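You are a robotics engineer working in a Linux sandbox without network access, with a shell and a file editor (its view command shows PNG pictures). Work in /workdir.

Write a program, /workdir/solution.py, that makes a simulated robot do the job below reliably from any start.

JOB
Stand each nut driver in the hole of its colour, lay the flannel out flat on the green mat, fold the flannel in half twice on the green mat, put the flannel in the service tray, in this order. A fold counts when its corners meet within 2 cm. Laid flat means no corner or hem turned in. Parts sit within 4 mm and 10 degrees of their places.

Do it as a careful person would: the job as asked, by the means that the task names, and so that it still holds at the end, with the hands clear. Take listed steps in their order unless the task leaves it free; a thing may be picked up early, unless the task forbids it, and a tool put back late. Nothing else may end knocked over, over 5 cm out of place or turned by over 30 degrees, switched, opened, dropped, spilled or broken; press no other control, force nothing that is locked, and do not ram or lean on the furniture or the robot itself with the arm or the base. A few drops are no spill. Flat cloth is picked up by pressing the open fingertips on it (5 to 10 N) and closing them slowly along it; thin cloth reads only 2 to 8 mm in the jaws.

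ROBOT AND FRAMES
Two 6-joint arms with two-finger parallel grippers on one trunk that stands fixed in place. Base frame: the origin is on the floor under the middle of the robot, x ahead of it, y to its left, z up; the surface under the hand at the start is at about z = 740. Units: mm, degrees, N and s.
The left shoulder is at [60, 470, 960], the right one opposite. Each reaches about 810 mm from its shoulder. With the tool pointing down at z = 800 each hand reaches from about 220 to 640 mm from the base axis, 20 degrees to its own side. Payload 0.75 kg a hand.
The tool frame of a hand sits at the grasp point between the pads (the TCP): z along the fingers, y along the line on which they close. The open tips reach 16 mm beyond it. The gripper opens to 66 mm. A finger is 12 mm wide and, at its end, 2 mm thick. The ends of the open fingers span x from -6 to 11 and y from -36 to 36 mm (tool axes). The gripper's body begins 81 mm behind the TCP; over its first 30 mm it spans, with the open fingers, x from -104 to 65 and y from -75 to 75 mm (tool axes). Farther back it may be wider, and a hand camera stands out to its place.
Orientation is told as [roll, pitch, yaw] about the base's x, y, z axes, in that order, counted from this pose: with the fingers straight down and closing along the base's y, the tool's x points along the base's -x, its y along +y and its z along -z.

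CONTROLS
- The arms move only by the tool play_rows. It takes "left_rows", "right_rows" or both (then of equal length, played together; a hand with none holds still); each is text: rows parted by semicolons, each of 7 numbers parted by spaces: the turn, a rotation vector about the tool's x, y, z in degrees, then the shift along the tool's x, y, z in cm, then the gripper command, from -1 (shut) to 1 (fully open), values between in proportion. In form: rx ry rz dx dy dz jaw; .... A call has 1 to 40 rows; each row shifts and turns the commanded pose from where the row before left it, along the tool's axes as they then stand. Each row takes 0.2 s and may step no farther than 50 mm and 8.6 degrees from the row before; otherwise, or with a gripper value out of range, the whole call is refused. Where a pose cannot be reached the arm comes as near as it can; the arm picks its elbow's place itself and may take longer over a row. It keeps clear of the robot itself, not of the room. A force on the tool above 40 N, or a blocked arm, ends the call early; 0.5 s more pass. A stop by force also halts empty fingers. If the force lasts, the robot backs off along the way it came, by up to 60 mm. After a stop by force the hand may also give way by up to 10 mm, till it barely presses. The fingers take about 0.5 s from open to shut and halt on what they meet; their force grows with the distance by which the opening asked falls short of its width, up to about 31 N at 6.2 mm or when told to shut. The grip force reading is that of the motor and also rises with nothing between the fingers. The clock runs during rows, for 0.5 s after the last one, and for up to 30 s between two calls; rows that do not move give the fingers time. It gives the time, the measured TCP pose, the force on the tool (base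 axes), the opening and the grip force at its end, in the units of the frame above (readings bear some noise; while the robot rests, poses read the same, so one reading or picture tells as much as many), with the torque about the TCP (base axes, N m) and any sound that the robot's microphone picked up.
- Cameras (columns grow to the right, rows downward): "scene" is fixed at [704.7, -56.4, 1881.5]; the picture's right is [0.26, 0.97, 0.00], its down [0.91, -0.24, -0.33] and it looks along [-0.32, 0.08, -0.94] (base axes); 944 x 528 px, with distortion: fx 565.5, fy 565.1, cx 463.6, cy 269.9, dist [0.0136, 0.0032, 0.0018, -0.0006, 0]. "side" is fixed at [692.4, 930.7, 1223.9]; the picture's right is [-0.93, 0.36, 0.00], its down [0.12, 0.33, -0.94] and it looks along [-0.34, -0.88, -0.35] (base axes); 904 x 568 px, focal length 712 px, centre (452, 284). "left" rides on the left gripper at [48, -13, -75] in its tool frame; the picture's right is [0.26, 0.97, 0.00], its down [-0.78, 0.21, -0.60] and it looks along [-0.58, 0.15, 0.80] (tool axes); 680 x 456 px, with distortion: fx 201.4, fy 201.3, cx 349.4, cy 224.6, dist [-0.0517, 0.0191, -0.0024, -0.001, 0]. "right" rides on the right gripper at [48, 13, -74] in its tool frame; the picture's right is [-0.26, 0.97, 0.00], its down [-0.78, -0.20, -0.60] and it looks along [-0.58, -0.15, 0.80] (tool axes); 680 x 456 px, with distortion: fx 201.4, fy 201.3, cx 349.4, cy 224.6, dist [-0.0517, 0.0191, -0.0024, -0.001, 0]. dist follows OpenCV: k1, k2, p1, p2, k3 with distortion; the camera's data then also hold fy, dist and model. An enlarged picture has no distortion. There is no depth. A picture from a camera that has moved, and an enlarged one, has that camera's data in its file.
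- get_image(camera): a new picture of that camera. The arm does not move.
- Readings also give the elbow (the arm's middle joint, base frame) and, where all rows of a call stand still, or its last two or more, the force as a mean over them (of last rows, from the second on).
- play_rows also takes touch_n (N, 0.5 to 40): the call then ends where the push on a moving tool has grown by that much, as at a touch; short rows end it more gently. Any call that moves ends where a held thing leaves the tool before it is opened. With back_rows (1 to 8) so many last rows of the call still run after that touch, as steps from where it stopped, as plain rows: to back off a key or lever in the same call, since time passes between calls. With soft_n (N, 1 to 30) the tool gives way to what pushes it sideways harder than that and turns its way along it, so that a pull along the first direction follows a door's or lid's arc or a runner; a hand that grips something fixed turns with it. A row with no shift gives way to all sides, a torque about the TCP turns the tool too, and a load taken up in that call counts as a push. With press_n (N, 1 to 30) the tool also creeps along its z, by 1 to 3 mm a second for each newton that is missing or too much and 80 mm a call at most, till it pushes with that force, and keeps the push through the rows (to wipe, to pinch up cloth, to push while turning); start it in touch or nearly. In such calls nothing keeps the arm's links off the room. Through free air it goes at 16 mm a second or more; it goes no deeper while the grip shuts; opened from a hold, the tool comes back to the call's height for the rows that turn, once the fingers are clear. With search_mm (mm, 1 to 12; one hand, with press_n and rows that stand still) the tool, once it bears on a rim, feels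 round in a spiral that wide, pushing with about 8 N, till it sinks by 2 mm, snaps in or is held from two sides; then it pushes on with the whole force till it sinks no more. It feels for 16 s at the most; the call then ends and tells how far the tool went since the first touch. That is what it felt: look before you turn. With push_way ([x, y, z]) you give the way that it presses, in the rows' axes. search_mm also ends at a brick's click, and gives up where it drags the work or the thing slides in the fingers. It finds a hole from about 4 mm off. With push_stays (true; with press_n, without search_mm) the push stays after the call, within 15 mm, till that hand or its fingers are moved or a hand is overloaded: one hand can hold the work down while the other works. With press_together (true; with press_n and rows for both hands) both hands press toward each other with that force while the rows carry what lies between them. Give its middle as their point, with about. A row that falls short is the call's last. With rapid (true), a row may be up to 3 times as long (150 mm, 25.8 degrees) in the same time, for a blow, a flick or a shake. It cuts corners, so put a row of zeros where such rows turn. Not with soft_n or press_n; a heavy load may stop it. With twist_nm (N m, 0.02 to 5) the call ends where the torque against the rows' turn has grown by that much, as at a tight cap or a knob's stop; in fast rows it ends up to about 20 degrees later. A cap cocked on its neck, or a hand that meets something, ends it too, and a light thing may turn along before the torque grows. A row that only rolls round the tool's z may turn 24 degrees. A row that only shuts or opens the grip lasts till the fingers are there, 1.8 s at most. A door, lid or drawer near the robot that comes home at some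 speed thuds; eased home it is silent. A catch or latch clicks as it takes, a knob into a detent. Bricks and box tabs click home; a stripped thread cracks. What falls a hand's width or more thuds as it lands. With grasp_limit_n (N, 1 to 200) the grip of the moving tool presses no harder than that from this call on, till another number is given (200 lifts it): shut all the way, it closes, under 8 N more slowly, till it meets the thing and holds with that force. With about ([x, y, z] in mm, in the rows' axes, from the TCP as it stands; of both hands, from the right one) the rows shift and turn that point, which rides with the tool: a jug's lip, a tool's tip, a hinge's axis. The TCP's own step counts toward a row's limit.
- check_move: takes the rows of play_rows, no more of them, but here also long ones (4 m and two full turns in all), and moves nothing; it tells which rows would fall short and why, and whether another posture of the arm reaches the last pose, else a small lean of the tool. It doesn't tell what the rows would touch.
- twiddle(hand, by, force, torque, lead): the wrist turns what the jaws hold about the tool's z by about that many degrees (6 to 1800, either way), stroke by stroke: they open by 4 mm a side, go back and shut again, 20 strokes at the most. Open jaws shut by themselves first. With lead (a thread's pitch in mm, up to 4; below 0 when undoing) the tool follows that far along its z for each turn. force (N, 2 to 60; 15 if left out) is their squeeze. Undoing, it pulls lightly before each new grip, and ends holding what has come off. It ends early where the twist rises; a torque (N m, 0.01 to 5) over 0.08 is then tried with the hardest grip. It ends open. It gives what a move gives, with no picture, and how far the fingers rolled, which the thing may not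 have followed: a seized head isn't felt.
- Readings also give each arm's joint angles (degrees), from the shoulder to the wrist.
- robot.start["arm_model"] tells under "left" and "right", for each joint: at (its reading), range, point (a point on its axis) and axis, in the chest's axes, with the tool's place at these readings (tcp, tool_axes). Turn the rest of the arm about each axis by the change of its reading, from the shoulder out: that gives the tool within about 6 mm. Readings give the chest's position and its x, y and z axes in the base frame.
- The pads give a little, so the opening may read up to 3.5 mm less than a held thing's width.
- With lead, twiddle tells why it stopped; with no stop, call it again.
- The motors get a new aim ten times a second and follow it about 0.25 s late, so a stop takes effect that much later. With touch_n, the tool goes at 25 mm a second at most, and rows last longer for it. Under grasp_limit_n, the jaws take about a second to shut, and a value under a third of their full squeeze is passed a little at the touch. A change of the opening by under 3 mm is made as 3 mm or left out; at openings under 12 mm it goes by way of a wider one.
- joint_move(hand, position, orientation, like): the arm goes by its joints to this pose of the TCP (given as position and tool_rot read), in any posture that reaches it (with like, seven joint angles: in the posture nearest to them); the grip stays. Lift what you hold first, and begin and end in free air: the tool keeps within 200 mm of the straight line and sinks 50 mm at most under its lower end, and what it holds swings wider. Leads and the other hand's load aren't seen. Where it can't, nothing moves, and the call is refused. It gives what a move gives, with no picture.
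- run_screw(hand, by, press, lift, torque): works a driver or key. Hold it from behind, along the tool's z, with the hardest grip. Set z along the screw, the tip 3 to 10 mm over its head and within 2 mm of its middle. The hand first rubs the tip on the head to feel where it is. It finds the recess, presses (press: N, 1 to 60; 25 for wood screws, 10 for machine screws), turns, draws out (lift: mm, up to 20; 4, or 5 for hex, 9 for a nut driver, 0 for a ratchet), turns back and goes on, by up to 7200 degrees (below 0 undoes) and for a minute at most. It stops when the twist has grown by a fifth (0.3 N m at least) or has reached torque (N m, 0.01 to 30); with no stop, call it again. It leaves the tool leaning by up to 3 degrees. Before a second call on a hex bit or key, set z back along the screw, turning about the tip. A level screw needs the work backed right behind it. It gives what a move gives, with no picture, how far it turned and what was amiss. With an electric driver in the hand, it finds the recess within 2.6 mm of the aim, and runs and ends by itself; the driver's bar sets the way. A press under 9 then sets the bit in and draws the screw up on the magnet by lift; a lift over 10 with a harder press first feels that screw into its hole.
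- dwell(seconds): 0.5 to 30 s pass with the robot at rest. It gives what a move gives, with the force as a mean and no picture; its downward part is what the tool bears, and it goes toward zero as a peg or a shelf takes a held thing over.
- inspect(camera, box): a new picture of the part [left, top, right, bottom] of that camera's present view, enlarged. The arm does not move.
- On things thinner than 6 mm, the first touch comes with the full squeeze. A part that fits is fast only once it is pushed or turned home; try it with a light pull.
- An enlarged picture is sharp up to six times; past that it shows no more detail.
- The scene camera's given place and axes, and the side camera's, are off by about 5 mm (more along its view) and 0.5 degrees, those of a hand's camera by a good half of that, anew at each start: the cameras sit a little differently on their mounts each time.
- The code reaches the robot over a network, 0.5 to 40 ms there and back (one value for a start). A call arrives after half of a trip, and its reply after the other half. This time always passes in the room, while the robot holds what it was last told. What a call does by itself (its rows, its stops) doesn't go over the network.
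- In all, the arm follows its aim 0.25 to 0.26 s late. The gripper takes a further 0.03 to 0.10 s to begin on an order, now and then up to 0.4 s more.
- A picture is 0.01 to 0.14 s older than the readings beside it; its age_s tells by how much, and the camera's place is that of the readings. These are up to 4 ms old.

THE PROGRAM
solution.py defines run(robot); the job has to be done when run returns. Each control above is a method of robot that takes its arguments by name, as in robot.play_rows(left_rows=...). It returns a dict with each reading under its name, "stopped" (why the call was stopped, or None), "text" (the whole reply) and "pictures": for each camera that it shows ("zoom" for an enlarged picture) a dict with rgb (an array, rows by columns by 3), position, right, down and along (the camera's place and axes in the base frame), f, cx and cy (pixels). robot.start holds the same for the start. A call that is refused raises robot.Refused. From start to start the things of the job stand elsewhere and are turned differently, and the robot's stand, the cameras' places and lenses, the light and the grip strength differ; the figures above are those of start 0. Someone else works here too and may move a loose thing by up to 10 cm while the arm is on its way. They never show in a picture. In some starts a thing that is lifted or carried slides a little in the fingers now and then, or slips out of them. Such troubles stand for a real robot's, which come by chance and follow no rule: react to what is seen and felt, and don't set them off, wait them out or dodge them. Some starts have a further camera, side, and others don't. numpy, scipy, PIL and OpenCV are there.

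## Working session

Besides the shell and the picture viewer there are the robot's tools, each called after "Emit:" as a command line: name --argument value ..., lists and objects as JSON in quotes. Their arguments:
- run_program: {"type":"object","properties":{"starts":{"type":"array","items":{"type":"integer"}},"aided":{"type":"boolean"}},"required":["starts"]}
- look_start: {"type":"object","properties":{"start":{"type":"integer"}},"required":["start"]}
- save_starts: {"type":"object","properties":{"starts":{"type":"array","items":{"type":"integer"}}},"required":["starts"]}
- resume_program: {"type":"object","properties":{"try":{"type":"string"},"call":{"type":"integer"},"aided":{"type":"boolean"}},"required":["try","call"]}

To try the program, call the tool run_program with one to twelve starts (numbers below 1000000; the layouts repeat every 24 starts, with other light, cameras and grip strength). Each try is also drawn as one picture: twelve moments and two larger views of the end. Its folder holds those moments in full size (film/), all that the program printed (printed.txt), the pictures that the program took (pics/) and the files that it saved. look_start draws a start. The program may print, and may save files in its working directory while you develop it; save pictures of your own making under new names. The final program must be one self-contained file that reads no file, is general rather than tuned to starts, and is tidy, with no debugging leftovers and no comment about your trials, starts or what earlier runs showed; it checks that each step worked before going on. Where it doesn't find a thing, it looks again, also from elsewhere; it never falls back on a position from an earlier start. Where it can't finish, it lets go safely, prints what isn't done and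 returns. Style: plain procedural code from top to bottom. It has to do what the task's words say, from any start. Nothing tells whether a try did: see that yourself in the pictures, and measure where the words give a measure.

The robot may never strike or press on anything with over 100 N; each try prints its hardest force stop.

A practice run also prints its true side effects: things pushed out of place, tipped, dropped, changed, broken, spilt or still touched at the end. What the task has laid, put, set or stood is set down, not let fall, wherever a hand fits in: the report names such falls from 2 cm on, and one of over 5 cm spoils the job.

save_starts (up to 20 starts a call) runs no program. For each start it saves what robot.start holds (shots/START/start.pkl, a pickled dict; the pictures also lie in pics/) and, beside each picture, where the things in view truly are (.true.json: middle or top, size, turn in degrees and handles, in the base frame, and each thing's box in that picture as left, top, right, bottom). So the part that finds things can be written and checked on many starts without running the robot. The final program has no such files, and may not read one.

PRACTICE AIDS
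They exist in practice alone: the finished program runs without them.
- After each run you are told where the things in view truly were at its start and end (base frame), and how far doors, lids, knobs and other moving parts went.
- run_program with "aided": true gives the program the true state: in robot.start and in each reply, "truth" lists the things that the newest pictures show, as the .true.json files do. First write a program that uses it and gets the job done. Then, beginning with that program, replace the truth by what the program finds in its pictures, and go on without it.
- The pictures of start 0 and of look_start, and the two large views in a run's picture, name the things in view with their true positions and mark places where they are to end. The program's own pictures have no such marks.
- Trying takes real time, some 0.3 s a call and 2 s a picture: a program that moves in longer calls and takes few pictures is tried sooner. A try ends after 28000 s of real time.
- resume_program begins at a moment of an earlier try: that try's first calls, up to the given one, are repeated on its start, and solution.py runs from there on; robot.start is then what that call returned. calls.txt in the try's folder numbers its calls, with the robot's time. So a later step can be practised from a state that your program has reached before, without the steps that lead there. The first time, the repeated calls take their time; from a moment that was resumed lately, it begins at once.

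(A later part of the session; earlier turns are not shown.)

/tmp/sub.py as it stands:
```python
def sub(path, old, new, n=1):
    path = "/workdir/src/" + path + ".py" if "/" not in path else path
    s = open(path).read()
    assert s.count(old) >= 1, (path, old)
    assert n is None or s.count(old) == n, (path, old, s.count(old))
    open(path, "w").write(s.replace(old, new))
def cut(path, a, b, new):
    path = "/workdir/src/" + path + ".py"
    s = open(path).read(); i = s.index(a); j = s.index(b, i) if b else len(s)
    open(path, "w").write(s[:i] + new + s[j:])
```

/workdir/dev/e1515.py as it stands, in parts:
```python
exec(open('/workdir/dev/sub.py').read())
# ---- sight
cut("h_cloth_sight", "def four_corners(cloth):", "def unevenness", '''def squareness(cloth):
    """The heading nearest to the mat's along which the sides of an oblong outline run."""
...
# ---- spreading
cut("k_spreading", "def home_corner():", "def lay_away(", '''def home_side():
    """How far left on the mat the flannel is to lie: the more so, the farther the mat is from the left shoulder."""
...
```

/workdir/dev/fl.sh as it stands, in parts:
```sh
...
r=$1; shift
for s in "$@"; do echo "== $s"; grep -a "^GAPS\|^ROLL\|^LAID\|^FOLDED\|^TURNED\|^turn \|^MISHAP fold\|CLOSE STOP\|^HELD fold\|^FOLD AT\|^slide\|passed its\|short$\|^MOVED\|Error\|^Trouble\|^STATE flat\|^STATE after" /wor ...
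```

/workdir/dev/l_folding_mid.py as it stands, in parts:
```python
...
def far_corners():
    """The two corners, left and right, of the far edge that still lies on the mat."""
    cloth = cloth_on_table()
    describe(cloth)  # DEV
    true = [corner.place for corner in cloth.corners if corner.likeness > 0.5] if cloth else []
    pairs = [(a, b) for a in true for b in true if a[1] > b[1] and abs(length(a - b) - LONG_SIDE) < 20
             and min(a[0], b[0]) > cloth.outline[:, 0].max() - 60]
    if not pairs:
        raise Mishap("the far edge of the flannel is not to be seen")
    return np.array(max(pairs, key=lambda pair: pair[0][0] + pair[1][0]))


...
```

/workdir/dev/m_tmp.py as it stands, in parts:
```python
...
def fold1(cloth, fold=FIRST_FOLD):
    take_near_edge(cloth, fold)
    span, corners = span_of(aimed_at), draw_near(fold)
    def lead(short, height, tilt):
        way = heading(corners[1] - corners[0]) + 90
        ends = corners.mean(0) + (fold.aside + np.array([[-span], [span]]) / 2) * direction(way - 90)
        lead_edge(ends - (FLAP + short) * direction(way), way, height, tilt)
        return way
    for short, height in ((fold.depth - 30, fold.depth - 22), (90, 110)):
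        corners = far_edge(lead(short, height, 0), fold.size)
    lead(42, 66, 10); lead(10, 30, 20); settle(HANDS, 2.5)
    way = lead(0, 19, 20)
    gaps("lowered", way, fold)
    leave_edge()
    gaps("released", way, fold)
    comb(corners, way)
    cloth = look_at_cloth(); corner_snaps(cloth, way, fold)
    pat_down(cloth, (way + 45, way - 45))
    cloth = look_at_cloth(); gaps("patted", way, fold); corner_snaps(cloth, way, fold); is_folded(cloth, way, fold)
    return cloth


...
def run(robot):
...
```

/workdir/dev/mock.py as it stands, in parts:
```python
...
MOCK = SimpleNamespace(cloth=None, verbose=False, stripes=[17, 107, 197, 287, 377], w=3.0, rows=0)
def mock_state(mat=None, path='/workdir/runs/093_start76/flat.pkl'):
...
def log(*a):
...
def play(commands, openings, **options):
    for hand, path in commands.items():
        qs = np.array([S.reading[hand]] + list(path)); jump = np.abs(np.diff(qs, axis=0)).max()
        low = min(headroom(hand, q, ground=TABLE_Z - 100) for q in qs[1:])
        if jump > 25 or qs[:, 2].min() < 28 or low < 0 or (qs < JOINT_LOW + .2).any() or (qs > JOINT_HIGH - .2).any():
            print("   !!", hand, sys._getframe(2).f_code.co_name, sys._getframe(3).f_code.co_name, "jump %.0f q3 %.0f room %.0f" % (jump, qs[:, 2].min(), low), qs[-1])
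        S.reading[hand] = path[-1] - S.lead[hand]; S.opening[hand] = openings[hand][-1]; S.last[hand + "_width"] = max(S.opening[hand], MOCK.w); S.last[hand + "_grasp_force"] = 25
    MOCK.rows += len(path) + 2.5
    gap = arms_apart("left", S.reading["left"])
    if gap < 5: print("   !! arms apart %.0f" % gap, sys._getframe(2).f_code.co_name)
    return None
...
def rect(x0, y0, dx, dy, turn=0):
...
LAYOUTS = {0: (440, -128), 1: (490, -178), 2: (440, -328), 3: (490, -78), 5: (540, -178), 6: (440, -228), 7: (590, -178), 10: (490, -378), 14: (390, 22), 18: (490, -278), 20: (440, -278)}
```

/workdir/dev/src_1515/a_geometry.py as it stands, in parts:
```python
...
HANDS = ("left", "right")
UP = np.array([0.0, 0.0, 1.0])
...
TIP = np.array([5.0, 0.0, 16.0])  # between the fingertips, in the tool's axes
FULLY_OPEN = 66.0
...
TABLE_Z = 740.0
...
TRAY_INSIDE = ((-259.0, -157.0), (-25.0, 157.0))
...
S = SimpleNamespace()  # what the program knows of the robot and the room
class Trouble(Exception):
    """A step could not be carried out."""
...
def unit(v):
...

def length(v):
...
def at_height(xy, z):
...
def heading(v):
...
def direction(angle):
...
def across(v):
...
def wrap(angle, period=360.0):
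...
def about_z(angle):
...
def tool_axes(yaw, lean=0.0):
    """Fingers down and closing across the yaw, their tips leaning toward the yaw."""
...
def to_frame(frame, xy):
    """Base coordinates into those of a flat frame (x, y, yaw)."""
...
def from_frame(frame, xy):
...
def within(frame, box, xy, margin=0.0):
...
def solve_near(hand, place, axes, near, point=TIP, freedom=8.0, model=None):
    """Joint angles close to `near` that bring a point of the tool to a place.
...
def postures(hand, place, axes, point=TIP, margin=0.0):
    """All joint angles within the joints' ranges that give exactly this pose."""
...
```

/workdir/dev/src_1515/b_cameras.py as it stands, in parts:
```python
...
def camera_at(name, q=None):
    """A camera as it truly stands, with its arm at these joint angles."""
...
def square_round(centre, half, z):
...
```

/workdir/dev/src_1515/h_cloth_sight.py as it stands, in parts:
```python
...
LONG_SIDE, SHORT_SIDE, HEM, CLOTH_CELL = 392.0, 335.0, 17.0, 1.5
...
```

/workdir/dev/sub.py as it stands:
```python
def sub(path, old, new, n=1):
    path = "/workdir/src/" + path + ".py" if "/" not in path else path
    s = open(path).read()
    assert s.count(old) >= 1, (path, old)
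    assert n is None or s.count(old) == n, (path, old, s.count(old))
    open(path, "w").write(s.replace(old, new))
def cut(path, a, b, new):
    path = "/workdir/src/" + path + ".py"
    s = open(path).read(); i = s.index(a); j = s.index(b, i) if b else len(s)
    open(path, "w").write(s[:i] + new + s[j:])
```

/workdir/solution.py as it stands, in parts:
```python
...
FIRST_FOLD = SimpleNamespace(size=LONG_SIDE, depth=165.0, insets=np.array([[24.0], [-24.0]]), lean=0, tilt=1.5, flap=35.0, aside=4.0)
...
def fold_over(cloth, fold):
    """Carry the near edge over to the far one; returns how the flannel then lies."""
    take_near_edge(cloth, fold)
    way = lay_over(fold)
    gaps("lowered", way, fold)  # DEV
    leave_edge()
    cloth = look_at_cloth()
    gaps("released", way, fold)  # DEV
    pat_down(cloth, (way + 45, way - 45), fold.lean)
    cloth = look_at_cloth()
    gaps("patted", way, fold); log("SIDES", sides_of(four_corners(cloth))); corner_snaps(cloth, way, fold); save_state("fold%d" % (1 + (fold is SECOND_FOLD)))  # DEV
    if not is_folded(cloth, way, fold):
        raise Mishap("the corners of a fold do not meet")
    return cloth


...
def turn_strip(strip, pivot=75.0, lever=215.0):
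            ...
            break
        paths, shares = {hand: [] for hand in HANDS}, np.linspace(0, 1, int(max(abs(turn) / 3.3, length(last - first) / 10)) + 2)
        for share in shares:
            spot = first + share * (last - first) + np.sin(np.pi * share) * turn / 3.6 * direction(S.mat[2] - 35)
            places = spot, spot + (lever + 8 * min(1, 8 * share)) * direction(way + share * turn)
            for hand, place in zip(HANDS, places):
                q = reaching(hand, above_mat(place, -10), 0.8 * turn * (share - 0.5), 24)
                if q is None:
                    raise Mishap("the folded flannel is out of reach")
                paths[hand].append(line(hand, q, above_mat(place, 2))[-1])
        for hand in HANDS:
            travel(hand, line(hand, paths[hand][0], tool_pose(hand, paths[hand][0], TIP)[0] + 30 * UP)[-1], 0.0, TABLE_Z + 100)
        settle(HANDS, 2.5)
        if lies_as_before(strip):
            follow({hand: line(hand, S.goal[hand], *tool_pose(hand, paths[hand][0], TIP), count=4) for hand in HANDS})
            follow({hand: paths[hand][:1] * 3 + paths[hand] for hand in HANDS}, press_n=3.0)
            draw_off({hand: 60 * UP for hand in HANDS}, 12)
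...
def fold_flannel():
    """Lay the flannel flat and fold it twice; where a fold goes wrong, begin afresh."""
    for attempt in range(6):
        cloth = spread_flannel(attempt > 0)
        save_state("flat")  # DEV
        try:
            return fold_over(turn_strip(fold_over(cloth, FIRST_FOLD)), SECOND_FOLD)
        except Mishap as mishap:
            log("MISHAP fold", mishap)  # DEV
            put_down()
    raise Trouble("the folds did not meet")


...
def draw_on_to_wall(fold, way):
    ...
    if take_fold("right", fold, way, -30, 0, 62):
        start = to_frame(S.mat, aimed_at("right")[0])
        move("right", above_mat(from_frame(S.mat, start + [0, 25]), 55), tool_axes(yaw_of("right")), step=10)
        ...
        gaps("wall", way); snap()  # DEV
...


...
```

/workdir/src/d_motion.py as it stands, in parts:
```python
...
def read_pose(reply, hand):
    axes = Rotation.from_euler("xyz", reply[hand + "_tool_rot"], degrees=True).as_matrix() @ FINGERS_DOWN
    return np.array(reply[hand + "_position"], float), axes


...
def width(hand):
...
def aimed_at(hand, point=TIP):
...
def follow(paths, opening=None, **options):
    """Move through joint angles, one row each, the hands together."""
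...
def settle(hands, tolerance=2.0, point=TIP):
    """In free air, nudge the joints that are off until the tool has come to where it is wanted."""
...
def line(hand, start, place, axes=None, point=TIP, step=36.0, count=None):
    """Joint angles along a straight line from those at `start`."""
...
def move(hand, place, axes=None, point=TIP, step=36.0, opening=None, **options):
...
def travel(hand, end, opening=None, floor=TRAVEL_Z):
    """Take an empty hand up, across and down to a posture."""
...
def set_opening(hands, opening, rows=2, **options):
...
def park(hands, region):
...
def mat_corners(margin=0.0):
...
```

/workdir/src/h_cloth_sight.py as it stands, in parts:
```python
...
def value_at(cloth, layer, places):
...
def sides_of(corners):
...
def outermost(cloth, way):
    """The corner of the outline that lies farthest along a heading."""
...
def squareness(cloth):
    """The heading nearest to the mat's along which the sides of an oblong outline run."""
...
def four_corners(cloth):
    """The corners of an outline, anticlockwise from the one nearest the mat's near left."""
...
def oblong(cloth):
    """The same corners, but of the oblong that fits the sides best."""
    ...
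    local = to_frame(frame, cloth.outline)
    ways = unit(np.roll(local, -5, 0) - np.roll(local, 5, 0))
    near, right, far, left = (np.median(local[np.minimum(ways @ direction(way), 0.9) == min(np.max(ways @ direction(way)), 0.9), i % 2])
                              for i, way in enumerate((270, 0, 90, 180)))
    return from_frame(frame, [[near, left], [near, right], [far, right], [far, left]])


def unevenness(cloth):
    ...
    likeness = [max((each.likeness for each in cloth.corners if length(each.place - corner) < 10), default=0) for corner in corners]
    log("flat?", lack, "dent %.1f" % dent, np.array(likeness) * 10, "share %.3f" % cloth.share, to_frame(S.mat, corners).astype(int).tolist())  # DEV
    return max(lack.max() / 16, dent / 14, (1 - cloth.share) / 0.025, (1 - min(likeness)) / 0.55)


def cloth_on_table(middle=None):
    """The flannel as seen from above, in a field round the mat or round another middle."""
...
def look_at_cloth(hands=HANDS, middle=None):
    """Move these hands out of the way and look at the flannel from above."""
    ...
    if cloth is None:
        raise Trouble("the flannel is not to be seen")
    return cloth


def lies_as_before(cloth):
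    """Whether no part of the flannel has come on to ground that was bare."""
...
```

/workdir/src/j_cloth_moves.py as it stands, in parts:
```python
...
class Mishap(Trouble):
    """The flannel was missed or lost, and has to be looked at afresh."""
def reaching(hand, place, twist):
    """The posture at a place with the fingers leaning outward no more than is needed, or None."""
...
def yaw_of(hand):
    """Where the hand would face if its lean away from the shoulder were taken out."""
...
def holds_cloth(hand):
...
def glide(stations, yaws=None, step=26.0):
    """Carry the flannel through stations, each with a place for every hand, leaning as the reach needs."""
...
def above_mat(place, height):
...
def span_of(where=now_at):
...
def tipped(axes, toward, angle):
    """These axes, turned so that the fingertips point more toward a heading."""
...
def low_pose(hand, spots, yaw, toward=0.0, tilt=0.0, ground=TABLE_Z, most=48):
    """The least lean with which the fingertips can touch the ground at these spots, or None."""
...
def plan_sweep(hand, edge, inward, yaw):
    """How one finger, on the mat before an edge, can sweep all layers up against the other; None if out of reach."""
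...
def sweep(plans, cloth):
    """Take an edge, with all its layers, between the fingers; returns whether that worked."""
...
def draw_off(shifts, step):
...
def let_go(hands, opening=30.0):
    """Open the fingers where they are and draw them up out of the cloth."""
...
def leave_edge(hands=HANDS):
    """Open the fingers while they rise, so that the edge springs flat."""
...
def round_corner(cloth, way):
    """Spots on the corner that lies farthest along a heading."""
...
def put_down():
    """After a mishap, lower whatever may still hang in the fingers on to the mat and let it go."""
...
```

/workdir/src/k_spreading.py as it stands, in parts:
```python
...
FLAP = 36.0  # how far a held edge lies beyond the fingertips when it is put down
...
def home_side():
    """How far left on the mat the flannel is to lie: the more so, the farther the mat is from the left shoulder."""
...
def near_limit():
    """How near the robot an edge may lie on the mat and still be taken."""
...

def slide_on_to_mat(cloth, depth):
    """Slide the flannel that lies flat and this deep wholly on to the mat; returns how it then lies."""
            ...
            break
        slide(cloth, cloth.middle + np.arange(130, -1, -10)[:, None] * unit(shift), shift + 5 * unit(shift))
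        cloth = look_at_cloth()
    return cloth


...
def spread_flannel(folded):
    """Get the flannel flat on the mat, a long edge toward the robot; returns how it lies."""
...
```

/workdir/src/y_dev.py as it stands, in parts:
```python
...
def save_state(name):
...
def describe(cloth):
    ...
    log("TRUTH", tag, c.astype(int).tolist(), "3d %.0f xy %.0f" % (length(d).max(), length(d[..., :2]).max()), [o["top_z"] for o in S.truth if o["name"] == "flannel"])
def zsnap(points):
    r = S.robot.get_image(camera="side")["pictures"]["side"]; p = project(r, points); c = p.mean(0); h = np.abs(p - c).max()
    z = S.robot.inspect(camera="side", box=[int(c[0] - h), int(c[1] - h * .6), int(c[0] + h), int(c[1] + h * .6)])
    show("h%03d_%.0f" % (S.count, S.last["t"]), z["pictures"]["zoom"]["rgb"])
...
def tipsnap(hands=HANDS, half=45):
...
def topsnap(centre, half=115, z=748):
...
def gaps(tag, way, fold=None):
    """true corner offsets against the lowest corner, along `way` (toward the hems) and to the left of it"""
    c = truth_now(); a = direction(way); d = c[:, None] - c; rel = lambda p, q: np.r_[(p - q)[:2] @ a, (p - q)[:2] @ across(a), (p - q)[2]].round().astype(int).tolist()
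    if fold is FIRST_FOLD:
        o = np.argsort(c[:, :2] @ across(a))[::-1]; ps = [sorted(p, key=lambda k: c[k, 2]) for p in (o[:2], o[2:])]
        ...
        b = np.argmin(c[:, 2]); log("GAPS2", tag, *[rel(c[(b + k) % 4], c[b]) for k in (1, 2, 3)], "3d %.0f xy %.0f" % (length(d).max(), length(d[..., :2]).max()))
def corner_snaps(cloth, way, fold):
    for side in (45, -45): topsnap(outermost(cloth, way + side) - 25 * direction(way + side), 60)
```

```bash
cd /workdir; python3 - <<'E'
exec(open('/workdir/dev/sub.py').read())
cut("h_cloth_sight", "    ways = unit(np.roll(local, -5, 0) - np.roll(local, 5, 0))", "    return from_frame(frame, [[near", '''    runs = unit(np.roll(local, -5, 0) - np.roll(local, 5, 0)) @ direction(np.array([270, 0, 90, 180]))
    near, right, far, left = (np.median(local[run > 0.9 * run.max(), i % 2]) for i, run in enumerate(runs.T))
''')
sub("k_spreading", '''def slide_on_to_mat(''', '''def slide_flat(cloth, shift):
    """Slide the flannel from as near its leading side as a hand reaches; returns how it then lies."""
    slide(cloth, cloth.middle + np.arange(130, -1, -10)[:, None] * unit(shift), shift)
    return look_at_cloth()


def slide_on_to_mat(''')
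sub("k_spreading", '''        slide(cloth, cloth.middle + np.arange(130, -1, -10)[:, None] * unit(shift), shift + 5 * unit(shift))
        cloth = look_at_cloth()
''', '''        cloth = slide_flat(cloth, shift + 5 * unit(shift))
''')
E
cat > src/l_folding.py <<'E'
# ---------------------------------------------------------------- the first fold, with both hands

STRIP_DEPTH = 166.0  # of the flannel folded once


def take_near_edge(cloth):
    """Take the edge that faces the robot by both its ends, the hands facing each other; returns how far from the corners."""
    for _ in range(4):
        near_left, near_right, far_right, far_left = four_corners(cloth)
        way = heading(far_left + far_right - near_left - near_right)
        for inset in (24.0, 18.0, 12.0):
            edges = [near_left, near_right] + np.array([[inset], [-inset]]) * unit(near_right - near_left)
            plans = [plan_sweep(hand, edge, way, way + turn) for hand, edge, turn in zip(HANDS, edges, (-90, 90))]
            if all(plans):
                return sweep(plans, cloth) and inset
        cloth = slide_flat(cloth, from_frame(S.mat, [max(-196, 250 - S.mat[0]), 231]) - near_left)
    raise Trouble("the near edge of the flannel is out of reach")


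def far_edge(way):
    """The left and the right corner of the edge that lies farthest along a heading, and the distance between them."""
    cloth = cloth_on_table()
    describe(cloth)  # DEV
    if cloth is None:
        raise Mishap("the flannel is not to be seen")
    corners = np.array([outermost(cloth, way + side) for side in (45, -45)])
    return corners, length(corners[1] - corners[0])


def draw_near(inset):
    """Raise the held edge over the near side of the mat till the far edge is in reach; returns that edge."""
    held = np.array([aimed_at(hand)[0][:2] for hand in HANDS])
    wanted, side = near_limit() + STRIP_DEPTH - 8, min(to_frame(S.mat, held[0])[1], 185.0)
    reached = lambda tilt: low_pose("left", [from_frame(S.mat, [wanted - FLAP + 9, side])], S.mat[2] - 90,
                                    S.mat[2] + 180, tilt, TABLE_Z + 20)
    while side < 220 - inset and not reached(5):
        side += 4
    while wanted > -74 and not reached(-10):
        wanted -= 4
    ends = from_frame(S.mat, [max(-205, 205 - S.mat[0]), side] - np.array([[0, 0], [0, length(held[1] - held[0])]]))
    height = STRIP_DEPTH - 26
    lead_edge(dict(zip(HANDS, (held + ends) / 2)), S.mat[2], 0.6 * height, 0)
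    for _ in range(4):
        lead_edge(dict(zip(HANDS, ends)), S.mat[2], height, 0)
        corners, size = far_edge(S.mat[2])
        if abs(size - LONG_SIDE) > 22:
            raise Mishap("the far edge of the flannel is not to be seen")
        beyond = to_frame(S.mat, corners)[:, 0].min() - wanted
        log("beyond", beyond, height)  # DEV
        if beyond < 10:
            break
        height += beyond
    return corners, size


def lay_over(inset):
    """Lead the held edge over to the far one, let go, and stroke its corners out."""
    span, (corners, size) = span_of(aimed_at), draw_near(inset)

    def lead(short, height, tilt):
        way = heading(corners[1] - corners[0]) + 90
        ends = corners.mean(0) + np.array([[-span], [span]]) / 2 * direction(way - 90) - (FLAP + short) * direction(way)
        lead_edge(dict(zip(HANDS, ends)), way, height, tilt)
        return way

    seen, seen_size = far_edge(lead(135, 143, 0))
    log("far edge", seen - corners, size, seen_size)  # DEV
    if abs(seen_size - size) < 6:
        corners = seen
    for station in ((90, 110, 0), (42, 66, 10), (10, 30, 20)):
        lead(*station)
    settle(HANDS, 2.5)
    way = lead(0, 19, 20)
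    gaps("lowered", way, 1)  # DEV
    leave_edge()
    gaps("released", way, 1)  # DEV
    for hand, corner, side in zip(HANDS, corners, (-90, 90)):
        comb(hand, corner + 24 * direction(way + side) - 72 * direction(way), way)
    gaps("combed", way, 1)  # DEV


def depths_of(cloth, way):
    """Near both ends of the edge that lies farthest along a heading, how far it is back to the fold."""
    lanes, steps = np.linspace(0.08, 0.92, 22), np.arange(-30.0, 270.0)
    left, right = (outermost(cloth, way + side) for side in (45, -45))
    starts, back = left + lanes[:, None] * (right - left), -direction(way)
    depths = np.sum(value_at(cloth, cloth.mask, starts[:, None] + steps[:, None] * back), 1)
    eye = camera_at("scene")["position"]
    depths -= 5 * np.abs((eye[:2] - starts) @ back - depths) / (eye[2] - TABLE_Z)
    log("DEPTHS", depths.round().astype(int))  # DEV
    return np.polyval(np.polyfit(lanes, depths, 1), [0.08, 0.92])


def check_fold(cloth, way, size, depth):
    """The outline has this size only where the corners meet."""
    corners = np.array([outermost(cloth, way + side) for side in DIAGONALS])
    sides, depths = sides_of(corners), depths_of(cloth, way)
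    log("FOLDED?", sides, depths, sides_of(oblong(cloth))[:2], "share %.3f" % cloth.share)  # DEV
    if np.abs(depths - depth).max() > 10 or np.abs(sides - [size, depth] * 2).max() > 20:
        raise Mishap("the corners of a fold do not meet")


def fold_once(inset):
    """Lay the held near edge on the far one, and pat the corners and the fold flat; returns how the flannel then lies."""
    lay_over(inset)
    strip = slide_on_to_mat(look_at_cloth(), STRIP_DEPTH)
    way = squareness(strip)
    along = np.array([[196], [165], [130], [100], [75], [50], [28], [10]]) * direction(way + 90)
    pat({"left": round_corner(strip, way + 45), "right": round_corner(strip, way - 45)})
    park(["left"], mat_corners(10))
    pat({"right": oblong(strip)[1] + 10 * direction(way) + along})
    strip = look_at_cloth()
    gaps("patted", way, 1); corner_snaps(strip, way); save_state("fold1")  # DEV
    check_fold(strip, squareness(strip), LONG_SIDE, STRIP_DEPTH)
    return strip


# ---------------------------------------------------------------- the second fold, with the right hand
# Taken up from the mat, layers slide on each other. They are held fast only where they jut out, so that
# a finger gets under them: over the table's right edge, and over the tray's wall.

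PACKET_LENGTH = 194.0  # of the flannel folded twice
TABLE_EDGE, OVERHANG = -253.0, 31.0  # in the mat's y
GRIP_LANE = 70.0  # how far from the first fold the end of the strip is held
# The way of the held end: the share of the distance, the height, and by how much the fingertips trail.
FOLD_COURSE = ((0.01, 14, -30), (0.05, 26, 15), (0.13, 34, 50), (0.35, 42, 35), (0.7, 46, 5), (0.97, 46, -10), (1.0, 22, -15))


def slide_to_edge(cloth, lane):
    """Slide the folded flannel till its right end juts out over the table's edge.

    That end droops, so its place is reckoned from the other one. Returns how the flannel lies, and both ends of a lane along it.
    """
    size = sides_of(oblong(cloth))[0]
    for _ in range(5):
        way = squareness(cloth) - 90
        left = oblong(cloth)[0] + lane * direction(way + 90)
        right = left + size * direction(way)
        x, y = to_frame(S.mat, right)
        log("EDGE", size, x, y, wrap(way + 90 - S.mat[2]))  # DEV
        if abs(y - TABLE_EDGE + OVERHANG) < 8 and near_limit() - 15 < x - lane < -30:
            return cloth, left, right
        shift = from_frame(S.mat, [np.clip(x - lane, near_limit(), -50) + lane, TABLE_EDGE - OVERHANG]) - right
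        along = np.arange(85, size - 60, 10)[::1 if shift @ direction(way) > 0 else -1, None]
        slide(cloth, right + (STRIP_DEPTH / 2 - lane) * direction(way + 90) - along * direction(way), shift, wrap(S.mat[2] - 90 - way))
        cloth = look_at_cloth()
    raise Mishap("the flannel could not be slid to the table's edge")


def take_jutting_end(hand, cloth, spot, way, heights, tilt):
    """Bring a fingertip up to a spot under an end that juts out along a heading, and shut the other finger on it."""
    axes = tipped(tool_axes(S.mat[2] + wrap(way + 90 - S.mat[2], 180)), way + 180, tilt)
    toe = lambda opening: TIP + [0, -np.sign(axes[2, 1]) * opening / 2, 0]
    before = spot + 55 * direction(way)
    options = [q for q in postures(hand, above_mat(before, heights[0]), axes, toe(FULLY_OPEN), 1) if q[4] > 0]
    if not options:
        raise Trouble("the folded flannel is out of reach")
    travel(hand, options[0], FULLY_OPEN, TABLE_Z + 130)
    settle([hand], 2.0, toe(FULLY_OPEN))
    if not lies_as_before(cloth):
        return False
    move(hand, above_mat(spot, heights[0]), axes, toe(FULLY_OPEN), step=10)
    move(hand, above_mat(spot, heights[1]), axes, toe(FULLY_OPEN), step=7)
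    tipsnap([hand], 60)  # DEV
    openings, path = np.r_[np.linspace(FULLY_OPEN, 16, 7), 0, 0, 0], [S.goal[hand]]
    for opening in openings:
        path.append(solve_near(hand, above_mat(spot, heights[1] + 6 - opening / 11), axes, path[-1], toe(opening)))
    follow({hand: path[1:]}, openings)
    log("HELD fold", width(hand), S.last[hand + "_grasp_force"]); tipsnap([hand], 60)  # DEV
    if holds_cloth(hand):
        return True
    set_opening([hand], FULLY_OPEN)
    move(hand, above_mat(before, heights[1] - 10), axes, toe(FULLY_OPEN), step=12)
    return False


def take_at_edge(cloth, lane, low):
    """With the right hand, take the right end of the folded flannel at the table's edge.

    Returns the place of the fingertips, and where they have to go for that end to lie on the left one.
    """
    for _ in range(4):
        cloth, left, right = slide_to_edge(cloth, lane)
        way, bite = heading(right - left), TABLE_EDGE - 5 - to_frame(S.mat, right)[1]
        save_state("edge%d" % S.count)  # DEV
        if take_jutting_end("right", cloth, right - bite * direction(way), way, (low, 0), 62):
            return aimed_at("right")[0][:2], left + (bite + 3) * direction(way)
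        cloth = look_at_cloth()
        cloth = slide_flat(cloth, 70 * direction(S.mat[2] + 90)) if to_frame(S.mat, cloth.outline)[:, 1].min() < TABLE_EDGE else cloth
    raise Mishap("the end of the folded flannel could not be taken")


def fold_again(strip):
    """Turn the right end of the strip over and lay it on the left one; returns how the flannel then lies."""
    start, end = take_at_edge(strip, GRIP_LANE, -42)
    way = heading(end - start)
    for share, height, tilt in FOLD_COURSE:
        lead_edge({"right": start + share * (end - start)}, way, height, tilt, 0)
    settle(["right"], 2.0)
    gaps("lowered", way); zsnap(square_round(end, 130, TABLE_Z + 10))  # DEV
    openings = np.arange(10.0, 61.0, 10.0)
    shifts = openings[:, None] * at_height(1.1 * direction(way), 0.13)
    follow({"right": [line("right", S.goal["right"], aimed_at("right")[0] + shift)[-1] for shift in shifts]}, openings)
    draw_off({"right": 50 * UP}, 12)
    packet = look_at_cloth()
    gaps("released", way); topsnap(packet.middle, 130)  # DEV
    pat({"right": round_corner(packet, way - 45)})
    packet = look_at_cloth()
    gaps("patted", way); topsnap(packet.middle, 130); zsnap(square_round(packet.middle, 110, TABLE_Z)); save_state("fold2")  # DEV
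    check_fold(packet, squareness(packet) + 90, STRIP_DEPTH, PACKET_LENGTH)
    return packet


def fold_flannel():
    """Lay the flannel flat and fold it twice; where a fold goes wrong, begin afresh."""
    inset = None
    for _ in range(12):
        cloth = spread_flannel(bool(inset))
        save_state("flat")  # DEV
        inset = take_near_edge(cloth)
        try:
            if inset:
                return fold_again(fold_once(inset))
        except Mishap as mishap:
            log("MISHAP fold", mishap)  # DEV
            put_down()
    raise Trouble("the folds did not meet")


E
cat > src/m_stowing.py <<'E'
# ---------------------------------------------------------------- putting the flannel in the tray

WALL = TRAY_INSIDE[0][1]  # the inside of the wall next to the mat, in the tray's y
MIDDLE_LANE = np.mean(TRAY_INSIDE, 0)[0] - 4


def last_fold(packet, expected):
    """The middle of the last fold, which lies opposite the striped hems, and the heading from those hems to it."""
    corners = oblong(packet)
    middles = (corners + np.roll(corners, -1, 0)) / 2
    ways, scores = unit(np.roll(middles, 2, 0) - middles), []
    for middle, way in zip(middles, ways):
        band = middle + np.arange(-60, 61, 4)[:, None, None] * across(way) + np.arange(12, 45, 2)[:, None] * way
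        scores.append(value_at(packet, packet.stripes, band).max(1).mean() + 0.3 * way @ direction(expected))
    side = np.argmax(scores)
    log("striped", np.array(scores) * 10, "depth", length(middles[side - 2] - middles[side]))  # DEV
    return middles[side - 2], heading(ways[side])


def draw_on_to_wall():
    """With the right hand, draw the flannel round by the fold that it holds, and leave that on the tray's wall."""
    start, yaw = to_frame(S.mat, aimed_at("right")[0]), yaw_of("right")
    move("right", above_mat(from_frame(S.mat, start + [0, 25]), 55), tool_axes(S.mat[2]), step=10)
    for x, y, turn in ((50, 25, 30), (100, 55, 65), (125, 115, 105), (115, 200, 150), (85, 300, 180)):
        glide([{"right": above_mat(from_frame(S.mat, start + [x, y]), 55)}], {"right": S.mat[2] + turn}, 18)
    ends = [above_mat(from_frame(S.tray, [x, WALL + 12]), height) for height in range(62, 111, 8) for x in range(-150, -216, -5)]
    end = next((end for end in ends if reaching("right", end, 90) is not None), ends[-1])
    log("wall end", to_frame(S.tray, end), end[2] - TABLE_Z)  # DEV
    glide([{"right": above_mat(end[:2] - 150 * direction(S.tray[2] + 90), 55)}, {"right": end}], step=18)
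    settle(["right"], 4.0)
    gaps("wall", S.mat[2] - 90); zsnap(square_round(end, 130, TABLE_Z + 10))  # DEV
    leave_edge(["right"])


def draw_into_tray(packet, fold, way):
    """With the left hand, take the fold from the tray's wall, and draw the flannel on to the floor."""
    spot = fold - min(32, to_frame(S.tray, fold)[1] - WALL - 8) * direction(way)
    if take_jutting_end("left", packet, spot, way, (16, 38), 58):
        for y, height, tilt in ((-70, 52, 45), (30, 50, 35), (65, 28, 30)):
            lead_edge({"left": from_frame(S.tray, [MIDDLE_LANE, y])}, S.tray[2] + 90, height, tilt)
            gaps("drag", way + 180); zsnap(square_round(aimed_at("left")[0], 150, TABLE_Z + 10))  # DEV
        leave_edge(["left"])


def stow_flannel():
    """Draw the folded flannel into the tray by its last fold."""
    middle, way = S.mat[:2], S.mat[2] - 90
    for _ in range(12):
        packet = look_at_cloth(middle=middle)
        fold, way = last_fold(packet, way)
        inside, turn = to_frame(S.tray, fold)[1] - WALL, wrap(S.mat[2] - 90 - way)
        log("PACKET", sides_of(oblong(packet))[:2], "fold at", to_frame(S.mat, fold), "way %.0f inside %.0f" % (way, inside)); save_state("packet%d" % S.count); gaps("look", way + 180)  # DEV
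        if within(S.tray, TRAY_INSIDE, packet.outline, 3).all():
            topsnap(packet.middle, 130); zsnap(square_round(packet.middle, 130, TABLE_Z))  # DEV
            return check_fold(packet, way + 180, STRIP_DEPTH, PACKET_LENGTH)
        try:
            if inside > 110:
                slide(packet, fold - np.arange(45, 100, 10)[:, None] * direction(way), from_frame(S.tray, [MIDDLE_LANE, 95]) - fold)
            elif inside > 14:
                draw_into_tray(packet, fold, way)
            elif abs(turn) > 20:
                slide(packet, [packet.middle], from_frame(S.mat, [near_limit() + 120, -60]) - packet.middle, 1.03 * turn)
                way += turn
            else:
                take_at_edge(packet, STRIP_DEPTH / 2, -32)
                draw_on_to_wall()
                middle, way = from_frame(S.mat, [0, 200]), way + 180
        except Mishap as mishap:
            log("MISHAP stow", mishap)  # DEV
            let_go(HANDS)
    raise Trouble("the folded flannel could not be brought into the tray")


E
python3 - <<'E'
exec(open('/workdir/dev/sub.py').read())
sub("y_dev", "if fold is FIRST_FOLD:", "if fold:")
sub("y_dev", "def corner_snaps(cloth, way, fold):", "def corner_snaps(cloth, way):")
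sub("y_dev", "def zsnap(points):\n", "def zsnap(points):\n    if 'side' not in S.robot.start['pictures'] and not getattr(S, 'side', False): return\n")
sub("m_stowing", '''start, yaw = to_frame(S.mat, aimed_at("right")[0]), yaw_of("right")''', '''start = to_frame(S.mat, aimed_at("right")[0])''')
E
cat > dev/t61.py <<'E'
exec(open('/workdir/dev/mock.py').read())
real_slide = slide
def slide(cloth, spots, shift, turn=0.0):
    before = MOCK.rows; real_slide(cloth, spots, shift, turn)
    if MOCK.rows == before: print("   !! no slide", sys._getframe(1).f_code.co_name, shift)
    else: MOCK.cloth = MOCK.cloth + shift @ about_z(S.mat[2])[:2, :2]
real_lead = lead_edge
def lead_edge(ends, way, height, tilt, most=48):
    real_lead(ends, way, height, tilt, most)
    for h, e in ends.items():
        miss = length(aimed_at(h)[0] - above_mat(e, height))
        if miss > 2: print("   !! lead short", h, sys._getframe(1).f_code.co_name, height, "%.0f" % miss)
    if sys._getframe(1).f_code.co_name == "draw_near" and height > 100:
        w = sys._getframe(1).f_locals; MOCK.cloth = rect(w["wanted"] + 3 - 166, w["side"] + w["inset"], 166, 392); print("   wanted %.0f side %.0f inset %.0f" % (w["wanted"], w["side"], w["inset"]))
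    if sys._getframe(1).f_code.co_name == "fold_again" and height == 22:
        MOCK.cloth = rect(*MOCK.cloth[0], 166, 194)
real_pat = pat
def pat(spots):
    real_pat(spots)
    for h in spots:
        if S.opening[h] != 30: print("   !! no pat", h, len(spots[h]))
real_comb = comb
def comb(hand, *a):
    if not real_comb(hand, *a): print("   !! no comb", hand)
for lay in map(int, sys.argv[1:]):
    print("layout", lay); mock_state(LAYOUTS[lay]); MOCK.verbose = len(sys.argv) == 2; S.misses = dict(left=0, right=0)
    MOCK.cloth = rect(near_limit() + 5, home_side(), 335, 392)
    try:
        inset = take_near_edge(look_at_cloth())
        packet = fold_again(fold_once(inset))
        take_at_edge(packet, 83, -32); draw_on_to_wall()
        e = to_frame(S.tray, aimed_at("right")[0]); print("   wall", e, aimed_at("right")[0][2] - 740)
        f = from_frame(S.tray, [e[0], WALL + 42]); m = to_frame(S.mat, f); MOCK.cloth = rect(m[0] - 83, m[1], 166, 190); MOCK.stripes = [17, 107]
        draw_into_tray(look_at_cloth(middle=from_frame(S.mat, [0, 200])), f, S.mat[2] + 90)
    except Trouble as e: print("TROUBLE", e)
    print("   rows s", MOCK.rows / 5)
E
sed -i 's/"q3 %.0f room/&/' dev/mock.py; (python3 dev/t61.py 0 1 2 3 5 6 > /tmp/a.txt 2>&1 &  python3 dev/t61.py 7 10 14 18 20 > /tmp/b.txt 2>&1; wait); cat /tmp/a.txt /tmp/b.txt | grep -v "travel park" | cut -c1-150
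```

```text
layout 0
   wanted -30 side 173 inset 24
   wall [-150. -145.] 104.00006435555133
   !! left travel take_jutting_end jump 6 q3 118 room -66 [-18.1  35.5 118.  -92.8  54.8  65.7]
   !! left move take_jutting_end jump 2 q3 113 room -67 [-26.1  37.3 113.1 -97.8  51.   61.4]
   !! left move take_jutting_end jump 3 q3 114 room -52 [-26.2  32.2 114.5 -95.4  50.7  57.6]
   !! left take_jutting_end draw_into_tray jump 2 q3 114 room -61 [-23.2  36.7 115.5 -96.4  52.4  63.3]
   !! left carry lead_edge jump 3 q3 116 room -52 [-16.7  24.6 123.1 -82.1  42.6  55. ]
   !! left carry lead_edge jump 3 q3 124 room -23 [ -4.5  19.2 126.4 -61.4  42.1  48. ]
   !! left carry lead_edge jump 2 q3 126 room -38 [ -1.1  22.7 126.6 -56.1  38.8  49. ]
   !! left leave_edge draw_into_tray jump 2 q3 127 room -26 [ -1.1  19.1 126.5 -54.   40.2  45.6]
   !! left draw_off leave_edge jump 3 q3 126 room -5 [ -1.1  13.9 125.6 -49.2  43.8  39.3]
   rows s 233.1
layout 1
   wanted -30 side 183 inset 24
   wall [-150. -145.] 104.00002564810495
   !! left travel take_jutting_end jump 6 q3 102 room -65 [-22.4  41.6 102.3 -89.2  52.7  53.6]
   !! left move take_jutting_end jump 2 q3 96 room -66 [-29.   44.3  95.9 -91.3  48.8  47.9]
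   !! left move take_jutting_end jump 2 q3 97 room -50 [-29.   39.6  97.3 -89.1  49.   44.6]
   !! left take_jutting_end draw_into_tray jump 2 q3 97 room -60 [-26.5  43.3  98.8 -90.8  50.2  50.3]
   !! left carry lead_edge jump 3 q3 99 room -50 [-21.3  31.6 107.7 -75.9  41.8  41.7]
   !! left carry lead_edge jump 2 q3 108 room -21 [-11.3  25.8 113.  -57.8  42.3  36. ]
   !! left carry lead_edge jump 2 q3 113 room -33 [ -8.5  28.6 113.9 -52.3  39.6  35.7]
   !! left leave_edge draw_into_tray jump 2 q3 114 room -24 [ -8.5  25.4 113.8 -50.6  41.   33.5]
   !! left draw_off leave_edge jump 3 q3 113 room -4 [ -8.4  21.  112.9 -46.8  44.2  28.4]
   rows s 218.8
layout 2
   wanted -30 side 185 inset 24
   wall [-150. -145.] 103.99983979786259
   !! left travel take_jutting_end jump 6 q3 91 room -65 [-42.6  46.3  91.2 -99.6  40.1  45.6]
   !! left move take_jutting_end jump 3 q3 79 room -66 [-47.3  51.5  79.4 -94.9  35.9  34.8]
   !! left move take_jutting_end jump 2 q3 80 room -48 [-47.3  47.2  80.7 -91.6  35.9  30.8]
   !! left take_jutting_end draw_into_tray jump 2 q3 80 room -60 [-45.5  49.7  84.  -96.5  37.3  38.8]
   !! left carry lead_edge jump 4 q3 84 room -48 [-42.3  36.6  97.3 -79.6  29.6  27. ]
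   !! left carry lead_edge jump 3 q3 98 room -20 [-34.8  27.7 109.1 -62.4  30.4  19.7]
   !! left carry lead_edge jump 2 q3 110 room -39 [-32.5  29.6 111.8 -56.7  28.6  18.2]
   !! left leave_edge draw_into_tray jump 2 q3 112 room -24 [-32.4  26.4 111.8 -54.1  29.8  15.3]
   !! left draw_off leave_edge jump 3 q3 111 room -4 [-32.4  22.1 110.9 -48.4  32.7   8.7]
   rows s 221.4
layout 3
   wanted -30 side 173 inset 24
   wall [-150. -145.] 104.0001613637379
   !! left travel take_jutting_end jump 6 q3 109 room -66 [ -8.6  38.8 109.3 -81.1  59.6  59.6]
   !! left move take_jutting_end jump 2 q3 106 room -67 [-16.5  40.  106.3 -86.2  55.8  56.1]
   !! left move take_jutting_end jump 2 q3 107 room -51 [-16.4  35.1 107.7 -84.3  56.3  52.8]
   !! left take_jutting_end draw_into_tray jump 2 q3 108 room -58 [-13.5  39.5 108.1 -84.7  57.2  57.8]
   !! left carry lead_edge jump 3 q3 109 room -51 [ -7.   28.6 114.2 -70.5  48.8  50.3]
   !! left carry lead_edge jump 2 q3 114 room -22 [  4.   24.8 114.4 -52.4  49.3  45.2]
   !! left carry lead_edge jump 2 q3 114 room -35 [  6.9  28.3 114.  -47.1  46.2  45.6]
   !! left leave_edge draw_into_tray jump 2 q3 114 room -22 [  6.9  25.  114.2 -45.8  47.7  43.5]
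   !! left draw_off leave_edge jump 3 q3 114 room -1 [  6.9  20.6 113.7 -43.   51.1  39.2]
   rows s 221.8
layout 5
   wanted -30 side 185 inset 24
   wall [-150. -145.] 104.00004231554703
   !! left travel take_jutting_end jump 7 q3 90 room -65 [-20.   47.   89.6 -81.8  54.9  44.6]
   !! left move take_jutting_end jump 2 q3 83 room -66 [-26.1  49.9  83.  -82.9  51.3  38.5]
   !! left move take_jutting_end jump 2 q3 84 room -48 [-26.1  45.5  84.4 -81.1  51.9  35.6]
   !! left take_jutting_end draw_into_tray jump 2 q3 84 room -57 [-23.7  48.8  85.9 -82.7  52.6  41. ]
   !! left carry lead_edge jump 3 q3 86 room -49 [-18.9  37.4  95.4 -67.9  45.5  33.3]
   !! left carry lead_edge jump 2 q3 96 room -20 [ -9.9  32.  100.6 -51.9  46.8  29.5]
   !! left carry lead_edge jump 2 q3 101 room -33 [ -7.4  34.6 101.4 -46.4  44.5  29. ]
   !! left leave_edge draw_into_tray jump 2 q3 101 room -22 [ -7.4  31.5 101.4 -45.2  45.9  27.4]
   !! left draw_off leave_edge jump 3 q3 100 room -1 [ -7.3  27.7 100.5 -42.6  48.9  23.6]
   rows s 220.8
layout 6
   wanted -30 side 185 inset 24
   wall [-150. -145.] 103.9999334577169
   !! left travel take_jutting_end jump 6 q3 108 room -65 [ -32.    39.4  107.6 -100.2   47.8   58.2]
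   !! left move take_jutting_end jump 2 q3 99 room -67 [ -38.3   42.8   99.5 -101.3   43.4   51.6]
   !! left move take_jutting_end jump 2 q3 100 room -50 [-38.3  38.1 100.8 -98.5  43.   47.8]
   !! left take_jutting_end draw_into_tray jump 2 q3 100 room -60 [ -35.9   41.6  102.9 -101.1   44.9   54.2]
   !! left carry lead_edge jump 4 q3 103 room -50 [-31.3  29.2 113.1 -86.3  35.4  44.8]
   !! left carry lead_edge jump 3 q3 114 room -22 [-21.2  21.9 120.9 -66.5  35.2  37. ]
   !! left carry lead_edge jump 2 q3 121 room -39 [-18.3  24.6 122.4 -61.1  32.5  36.6]
   !! left leave_edge draw_into_tray jump 2 q3 122 room -25 [-18.2  21.1 122.3 -58.4  33.8  33.4]
   !! left draw_off leave_edge jump 3 q3 121 room -5 [-18.2  16.3 121.5 -52.5  36.8  26.3]
   rows s 218.8
layout 7
   wanted -30 side 185 inset 24
   wall [-150. -145.] 104.00006534944316
   !! left travel take_jutting_end jump 7 q3 75 room -64 [-18.   53.6  74.6 -75.1  58.2  35.1]
   !! left move take_jutting_end jump 2 q3 67 room -65 [-23.7  57.   67.3 -75.1  54.9  28.4]
   !! left move take_jutting_end jump 2 q3 68 room -47 [-23.6  52.8  68.8 -73.7  55.7  26. ]
   !! left take_jutting_end draw_into_tray jump 2 q3 69 room -57 [-21.4  55.7  70.5 -75.2  56.   31.1]
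   !! left carry lead_edge jump 3 q3 71 room -47 [-16.9  44.2  81.1 -60.9  50.3  25.1]
   !! left carry lead_edge jump 2 q3 82 room -18 [ -8.8  38.9  86.5 -47.   52.2  23.1]
   !! left carry lead_edge jump 2 q3 87 room -33 [ -6.5  41.4  87.4 -41.5  50.3  22.9]
   !! left leave_edge draw_into_tray jump 2 q3 87 room -21 [ -6.5  38.5  87.3 -40.7  51.6  21.7]
   rows s 234.5
layout 10
   wanted -66 side 209 inset 12
   !! no comb left
   !! no pat left 4
   wall [-150. -145.] 103.99985193248779
   !! left travel take_jutting_end jump 6 q3 68 room -64 [-42.9  56.6  68.  -83.6  39.7  25. ]
   !! left move take_jutting_end jump 3 q3 51 room -65 [-47.   64.7  50.9 -73.8  38.1   9.1]
   !! left move take_jutting_end jump 2 q3 52 room -46 [-46.9  60.7  52.2 -71.   39.1   5.8]
   !! left take_jutting_end draw_into_tray jump 2 q3 52 room -51 [-45.3  60.4  57.5 -77.   38.5  14.7]
   !! left carry lead_edge jump 4 q3 58 room -46 [-42.5  47.   75.4 -61.1  33.7   5.5]
   !! left carry lead_edge jump 3 q3 76 room -18 [-36.2  37.1  90.2 -49.5  35.2   3.4]
   !! left carry lead_edge jump 2 q3 91 room -25 [-34.2  37.1  93.5 -44.1  34.    2.2]
   !! left leave_edge draw_into_tray jump 2 q3 93 room -22 [-34.2  35.5  93.4 -42.6  35.3   0.4]
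   !! left draw_off leave_edge jump 3 q3 93 room -2 [-34.2  31.9  92.5 -39.3  38.3  -3.7]
   rows s 216.1
layout 14
   wanted 6 side 185 inset 24
   !! right fold_again <module> jump 7 q3 28 room 120 [66.3 68.3 30.4  7.7 56.4 66.1]
   !! right draw_off fold_again jump 2 q3 26 room 146 [66.3 63.7 26.2  7.4 63.  66.9]
   !! right carry glide jump 13 q3 35 room -17 [  74.6   67.3   38.1   -0.1    7.5 -102.6]
   !! right leave_edge draw_on_to_wall jump 2 q3 38 room -3 [  74.7   64.9   38.4    0.3    9.2 -103.2]
   wall [-215. -145.] 152.000246334125
   !! left move take_jutting_end jump 2 q3 146 room -10 [ -3.8  27.6 146.  -92.8  59.1  89.7]
   !! left take_jutting_end draw_into_tray jump 2 q3 146 room -9 [  1.3  28.1 146.2 -88.3  59.6  90.6]
   !! left carry lead_edge jump 3 q3 136 room -25 [ 11.   18.8 136.  -67.4  52.1  69.9]
   !! left carry lead_edge jump 3 q3 132 room -23 [ 24.8  16.4 131.6 -47.   52.2  63.8]
   !! left carry lead_edge jump 2 q3 130 room -36 [ 28.1  21.  129.7 -42.5  47.9  65.3]
   !! left leave_edge draw_into_tray jump 2 q3 130 room -25 [ 28.1  17.3 129.9 -41.2  49.8  62.6]
   !! left draw_off leave_edge jump 3 q3 129 room -4 [ 28.1  11.8 129.3 -38.3  54.4  58. ]
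   rows s 241.7
layout 18
   wanted -30 side 185 inset 24
   wall [-150. -145.] 103.99962801893207
   !! left travel take_jutting_end jump 6 q3 89 room -65 [-33.9  47.2  89.  -91.2  45.6  43.1]
   !! left move take_jutting_end jump 3 q3 79 room -65 [-39.1  51.7  78.9 -88.8  42.   34.1]
   !! left move take_jutting_end jump 2 q3 80 room -48 [-39.1  47.4  80.2 -86.3  42.4  30.8]
   !! left take_jutting_end draw_into_tray jump 2 q3 80 room -60 [-37.1  50.1  82.9 -89.7  43.3  37.6]
   !! left carry lead_edge jump 4 q3 83 room -48 [-33.2  37.6  95.1 -73.7  36.1  27.7]
   !! left carry lead_edge jump 3 q3 96 room -20 [-25.   29.9 104.7 -57.4  37.1  22.4]
   !! left carry lead_edge jump 2 q3 105 room -38 [-22.6  32.  106.8 -51.8  35.1  21.4]
   !! left leave_edge draw_into_tray jump 2 q3 107 room -23 [-22.6  28.9 106.7 -50.   36.4  19.2]
   !! left draw_off leave_edge jump 3 q3 106 room -3 [-22.5  24.8 105.8 -45.9  39.4  14.1]
   rows s 217.8
layout 20
   wanted -30 side 185 inset 24
   wall [-150. -145.] 103.99978980285368
   !! left travel take_jutting_end jump 6 q3 100 room -65 [ -37.7   42.5  100.2 -101.1   44.    52.7]
   !! left move take_jutting_end jump 3 q3 90 room -66 [-43.2  46.7  90.4 -99.6  39.5  44.4]
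   !! left move take_jutting_end jump 2 q3 91 room -49 [-43.1  42.1  91.7 -96.6  39.2  40.6]
   !! left take_jutting_end draw_into_tray jump 2 q3 91 room -60 [ -41.1   45.2   94.3 -100.3   41.    47.6]
   !! left carry lead_edge jump 4 q3 95 room -49 [-37.2  32.5 105.9 -84.5  32.2  37.1]
   !! left carry lead_edge jump 3 q3 106 room -21 [-28.5  24.5 115.7 -65.8  32.4  29.2]
   !! left carry lead_edge jump 2 q3 116 room -39 [-25.8  26.8 117.8 -60.2  30.2  28.3]
   !! left leave_edge draw_into_tray jump 2 q3 118 room -24 [-25.8  23.4 117.8 -57.5  31.4  25.2]
   !! left draw_off leave_edge jump 3 q3 117 room -5 [-25.7  18.8 116.9 -51.5  34.3  18.1]
   rows s 217.2
```

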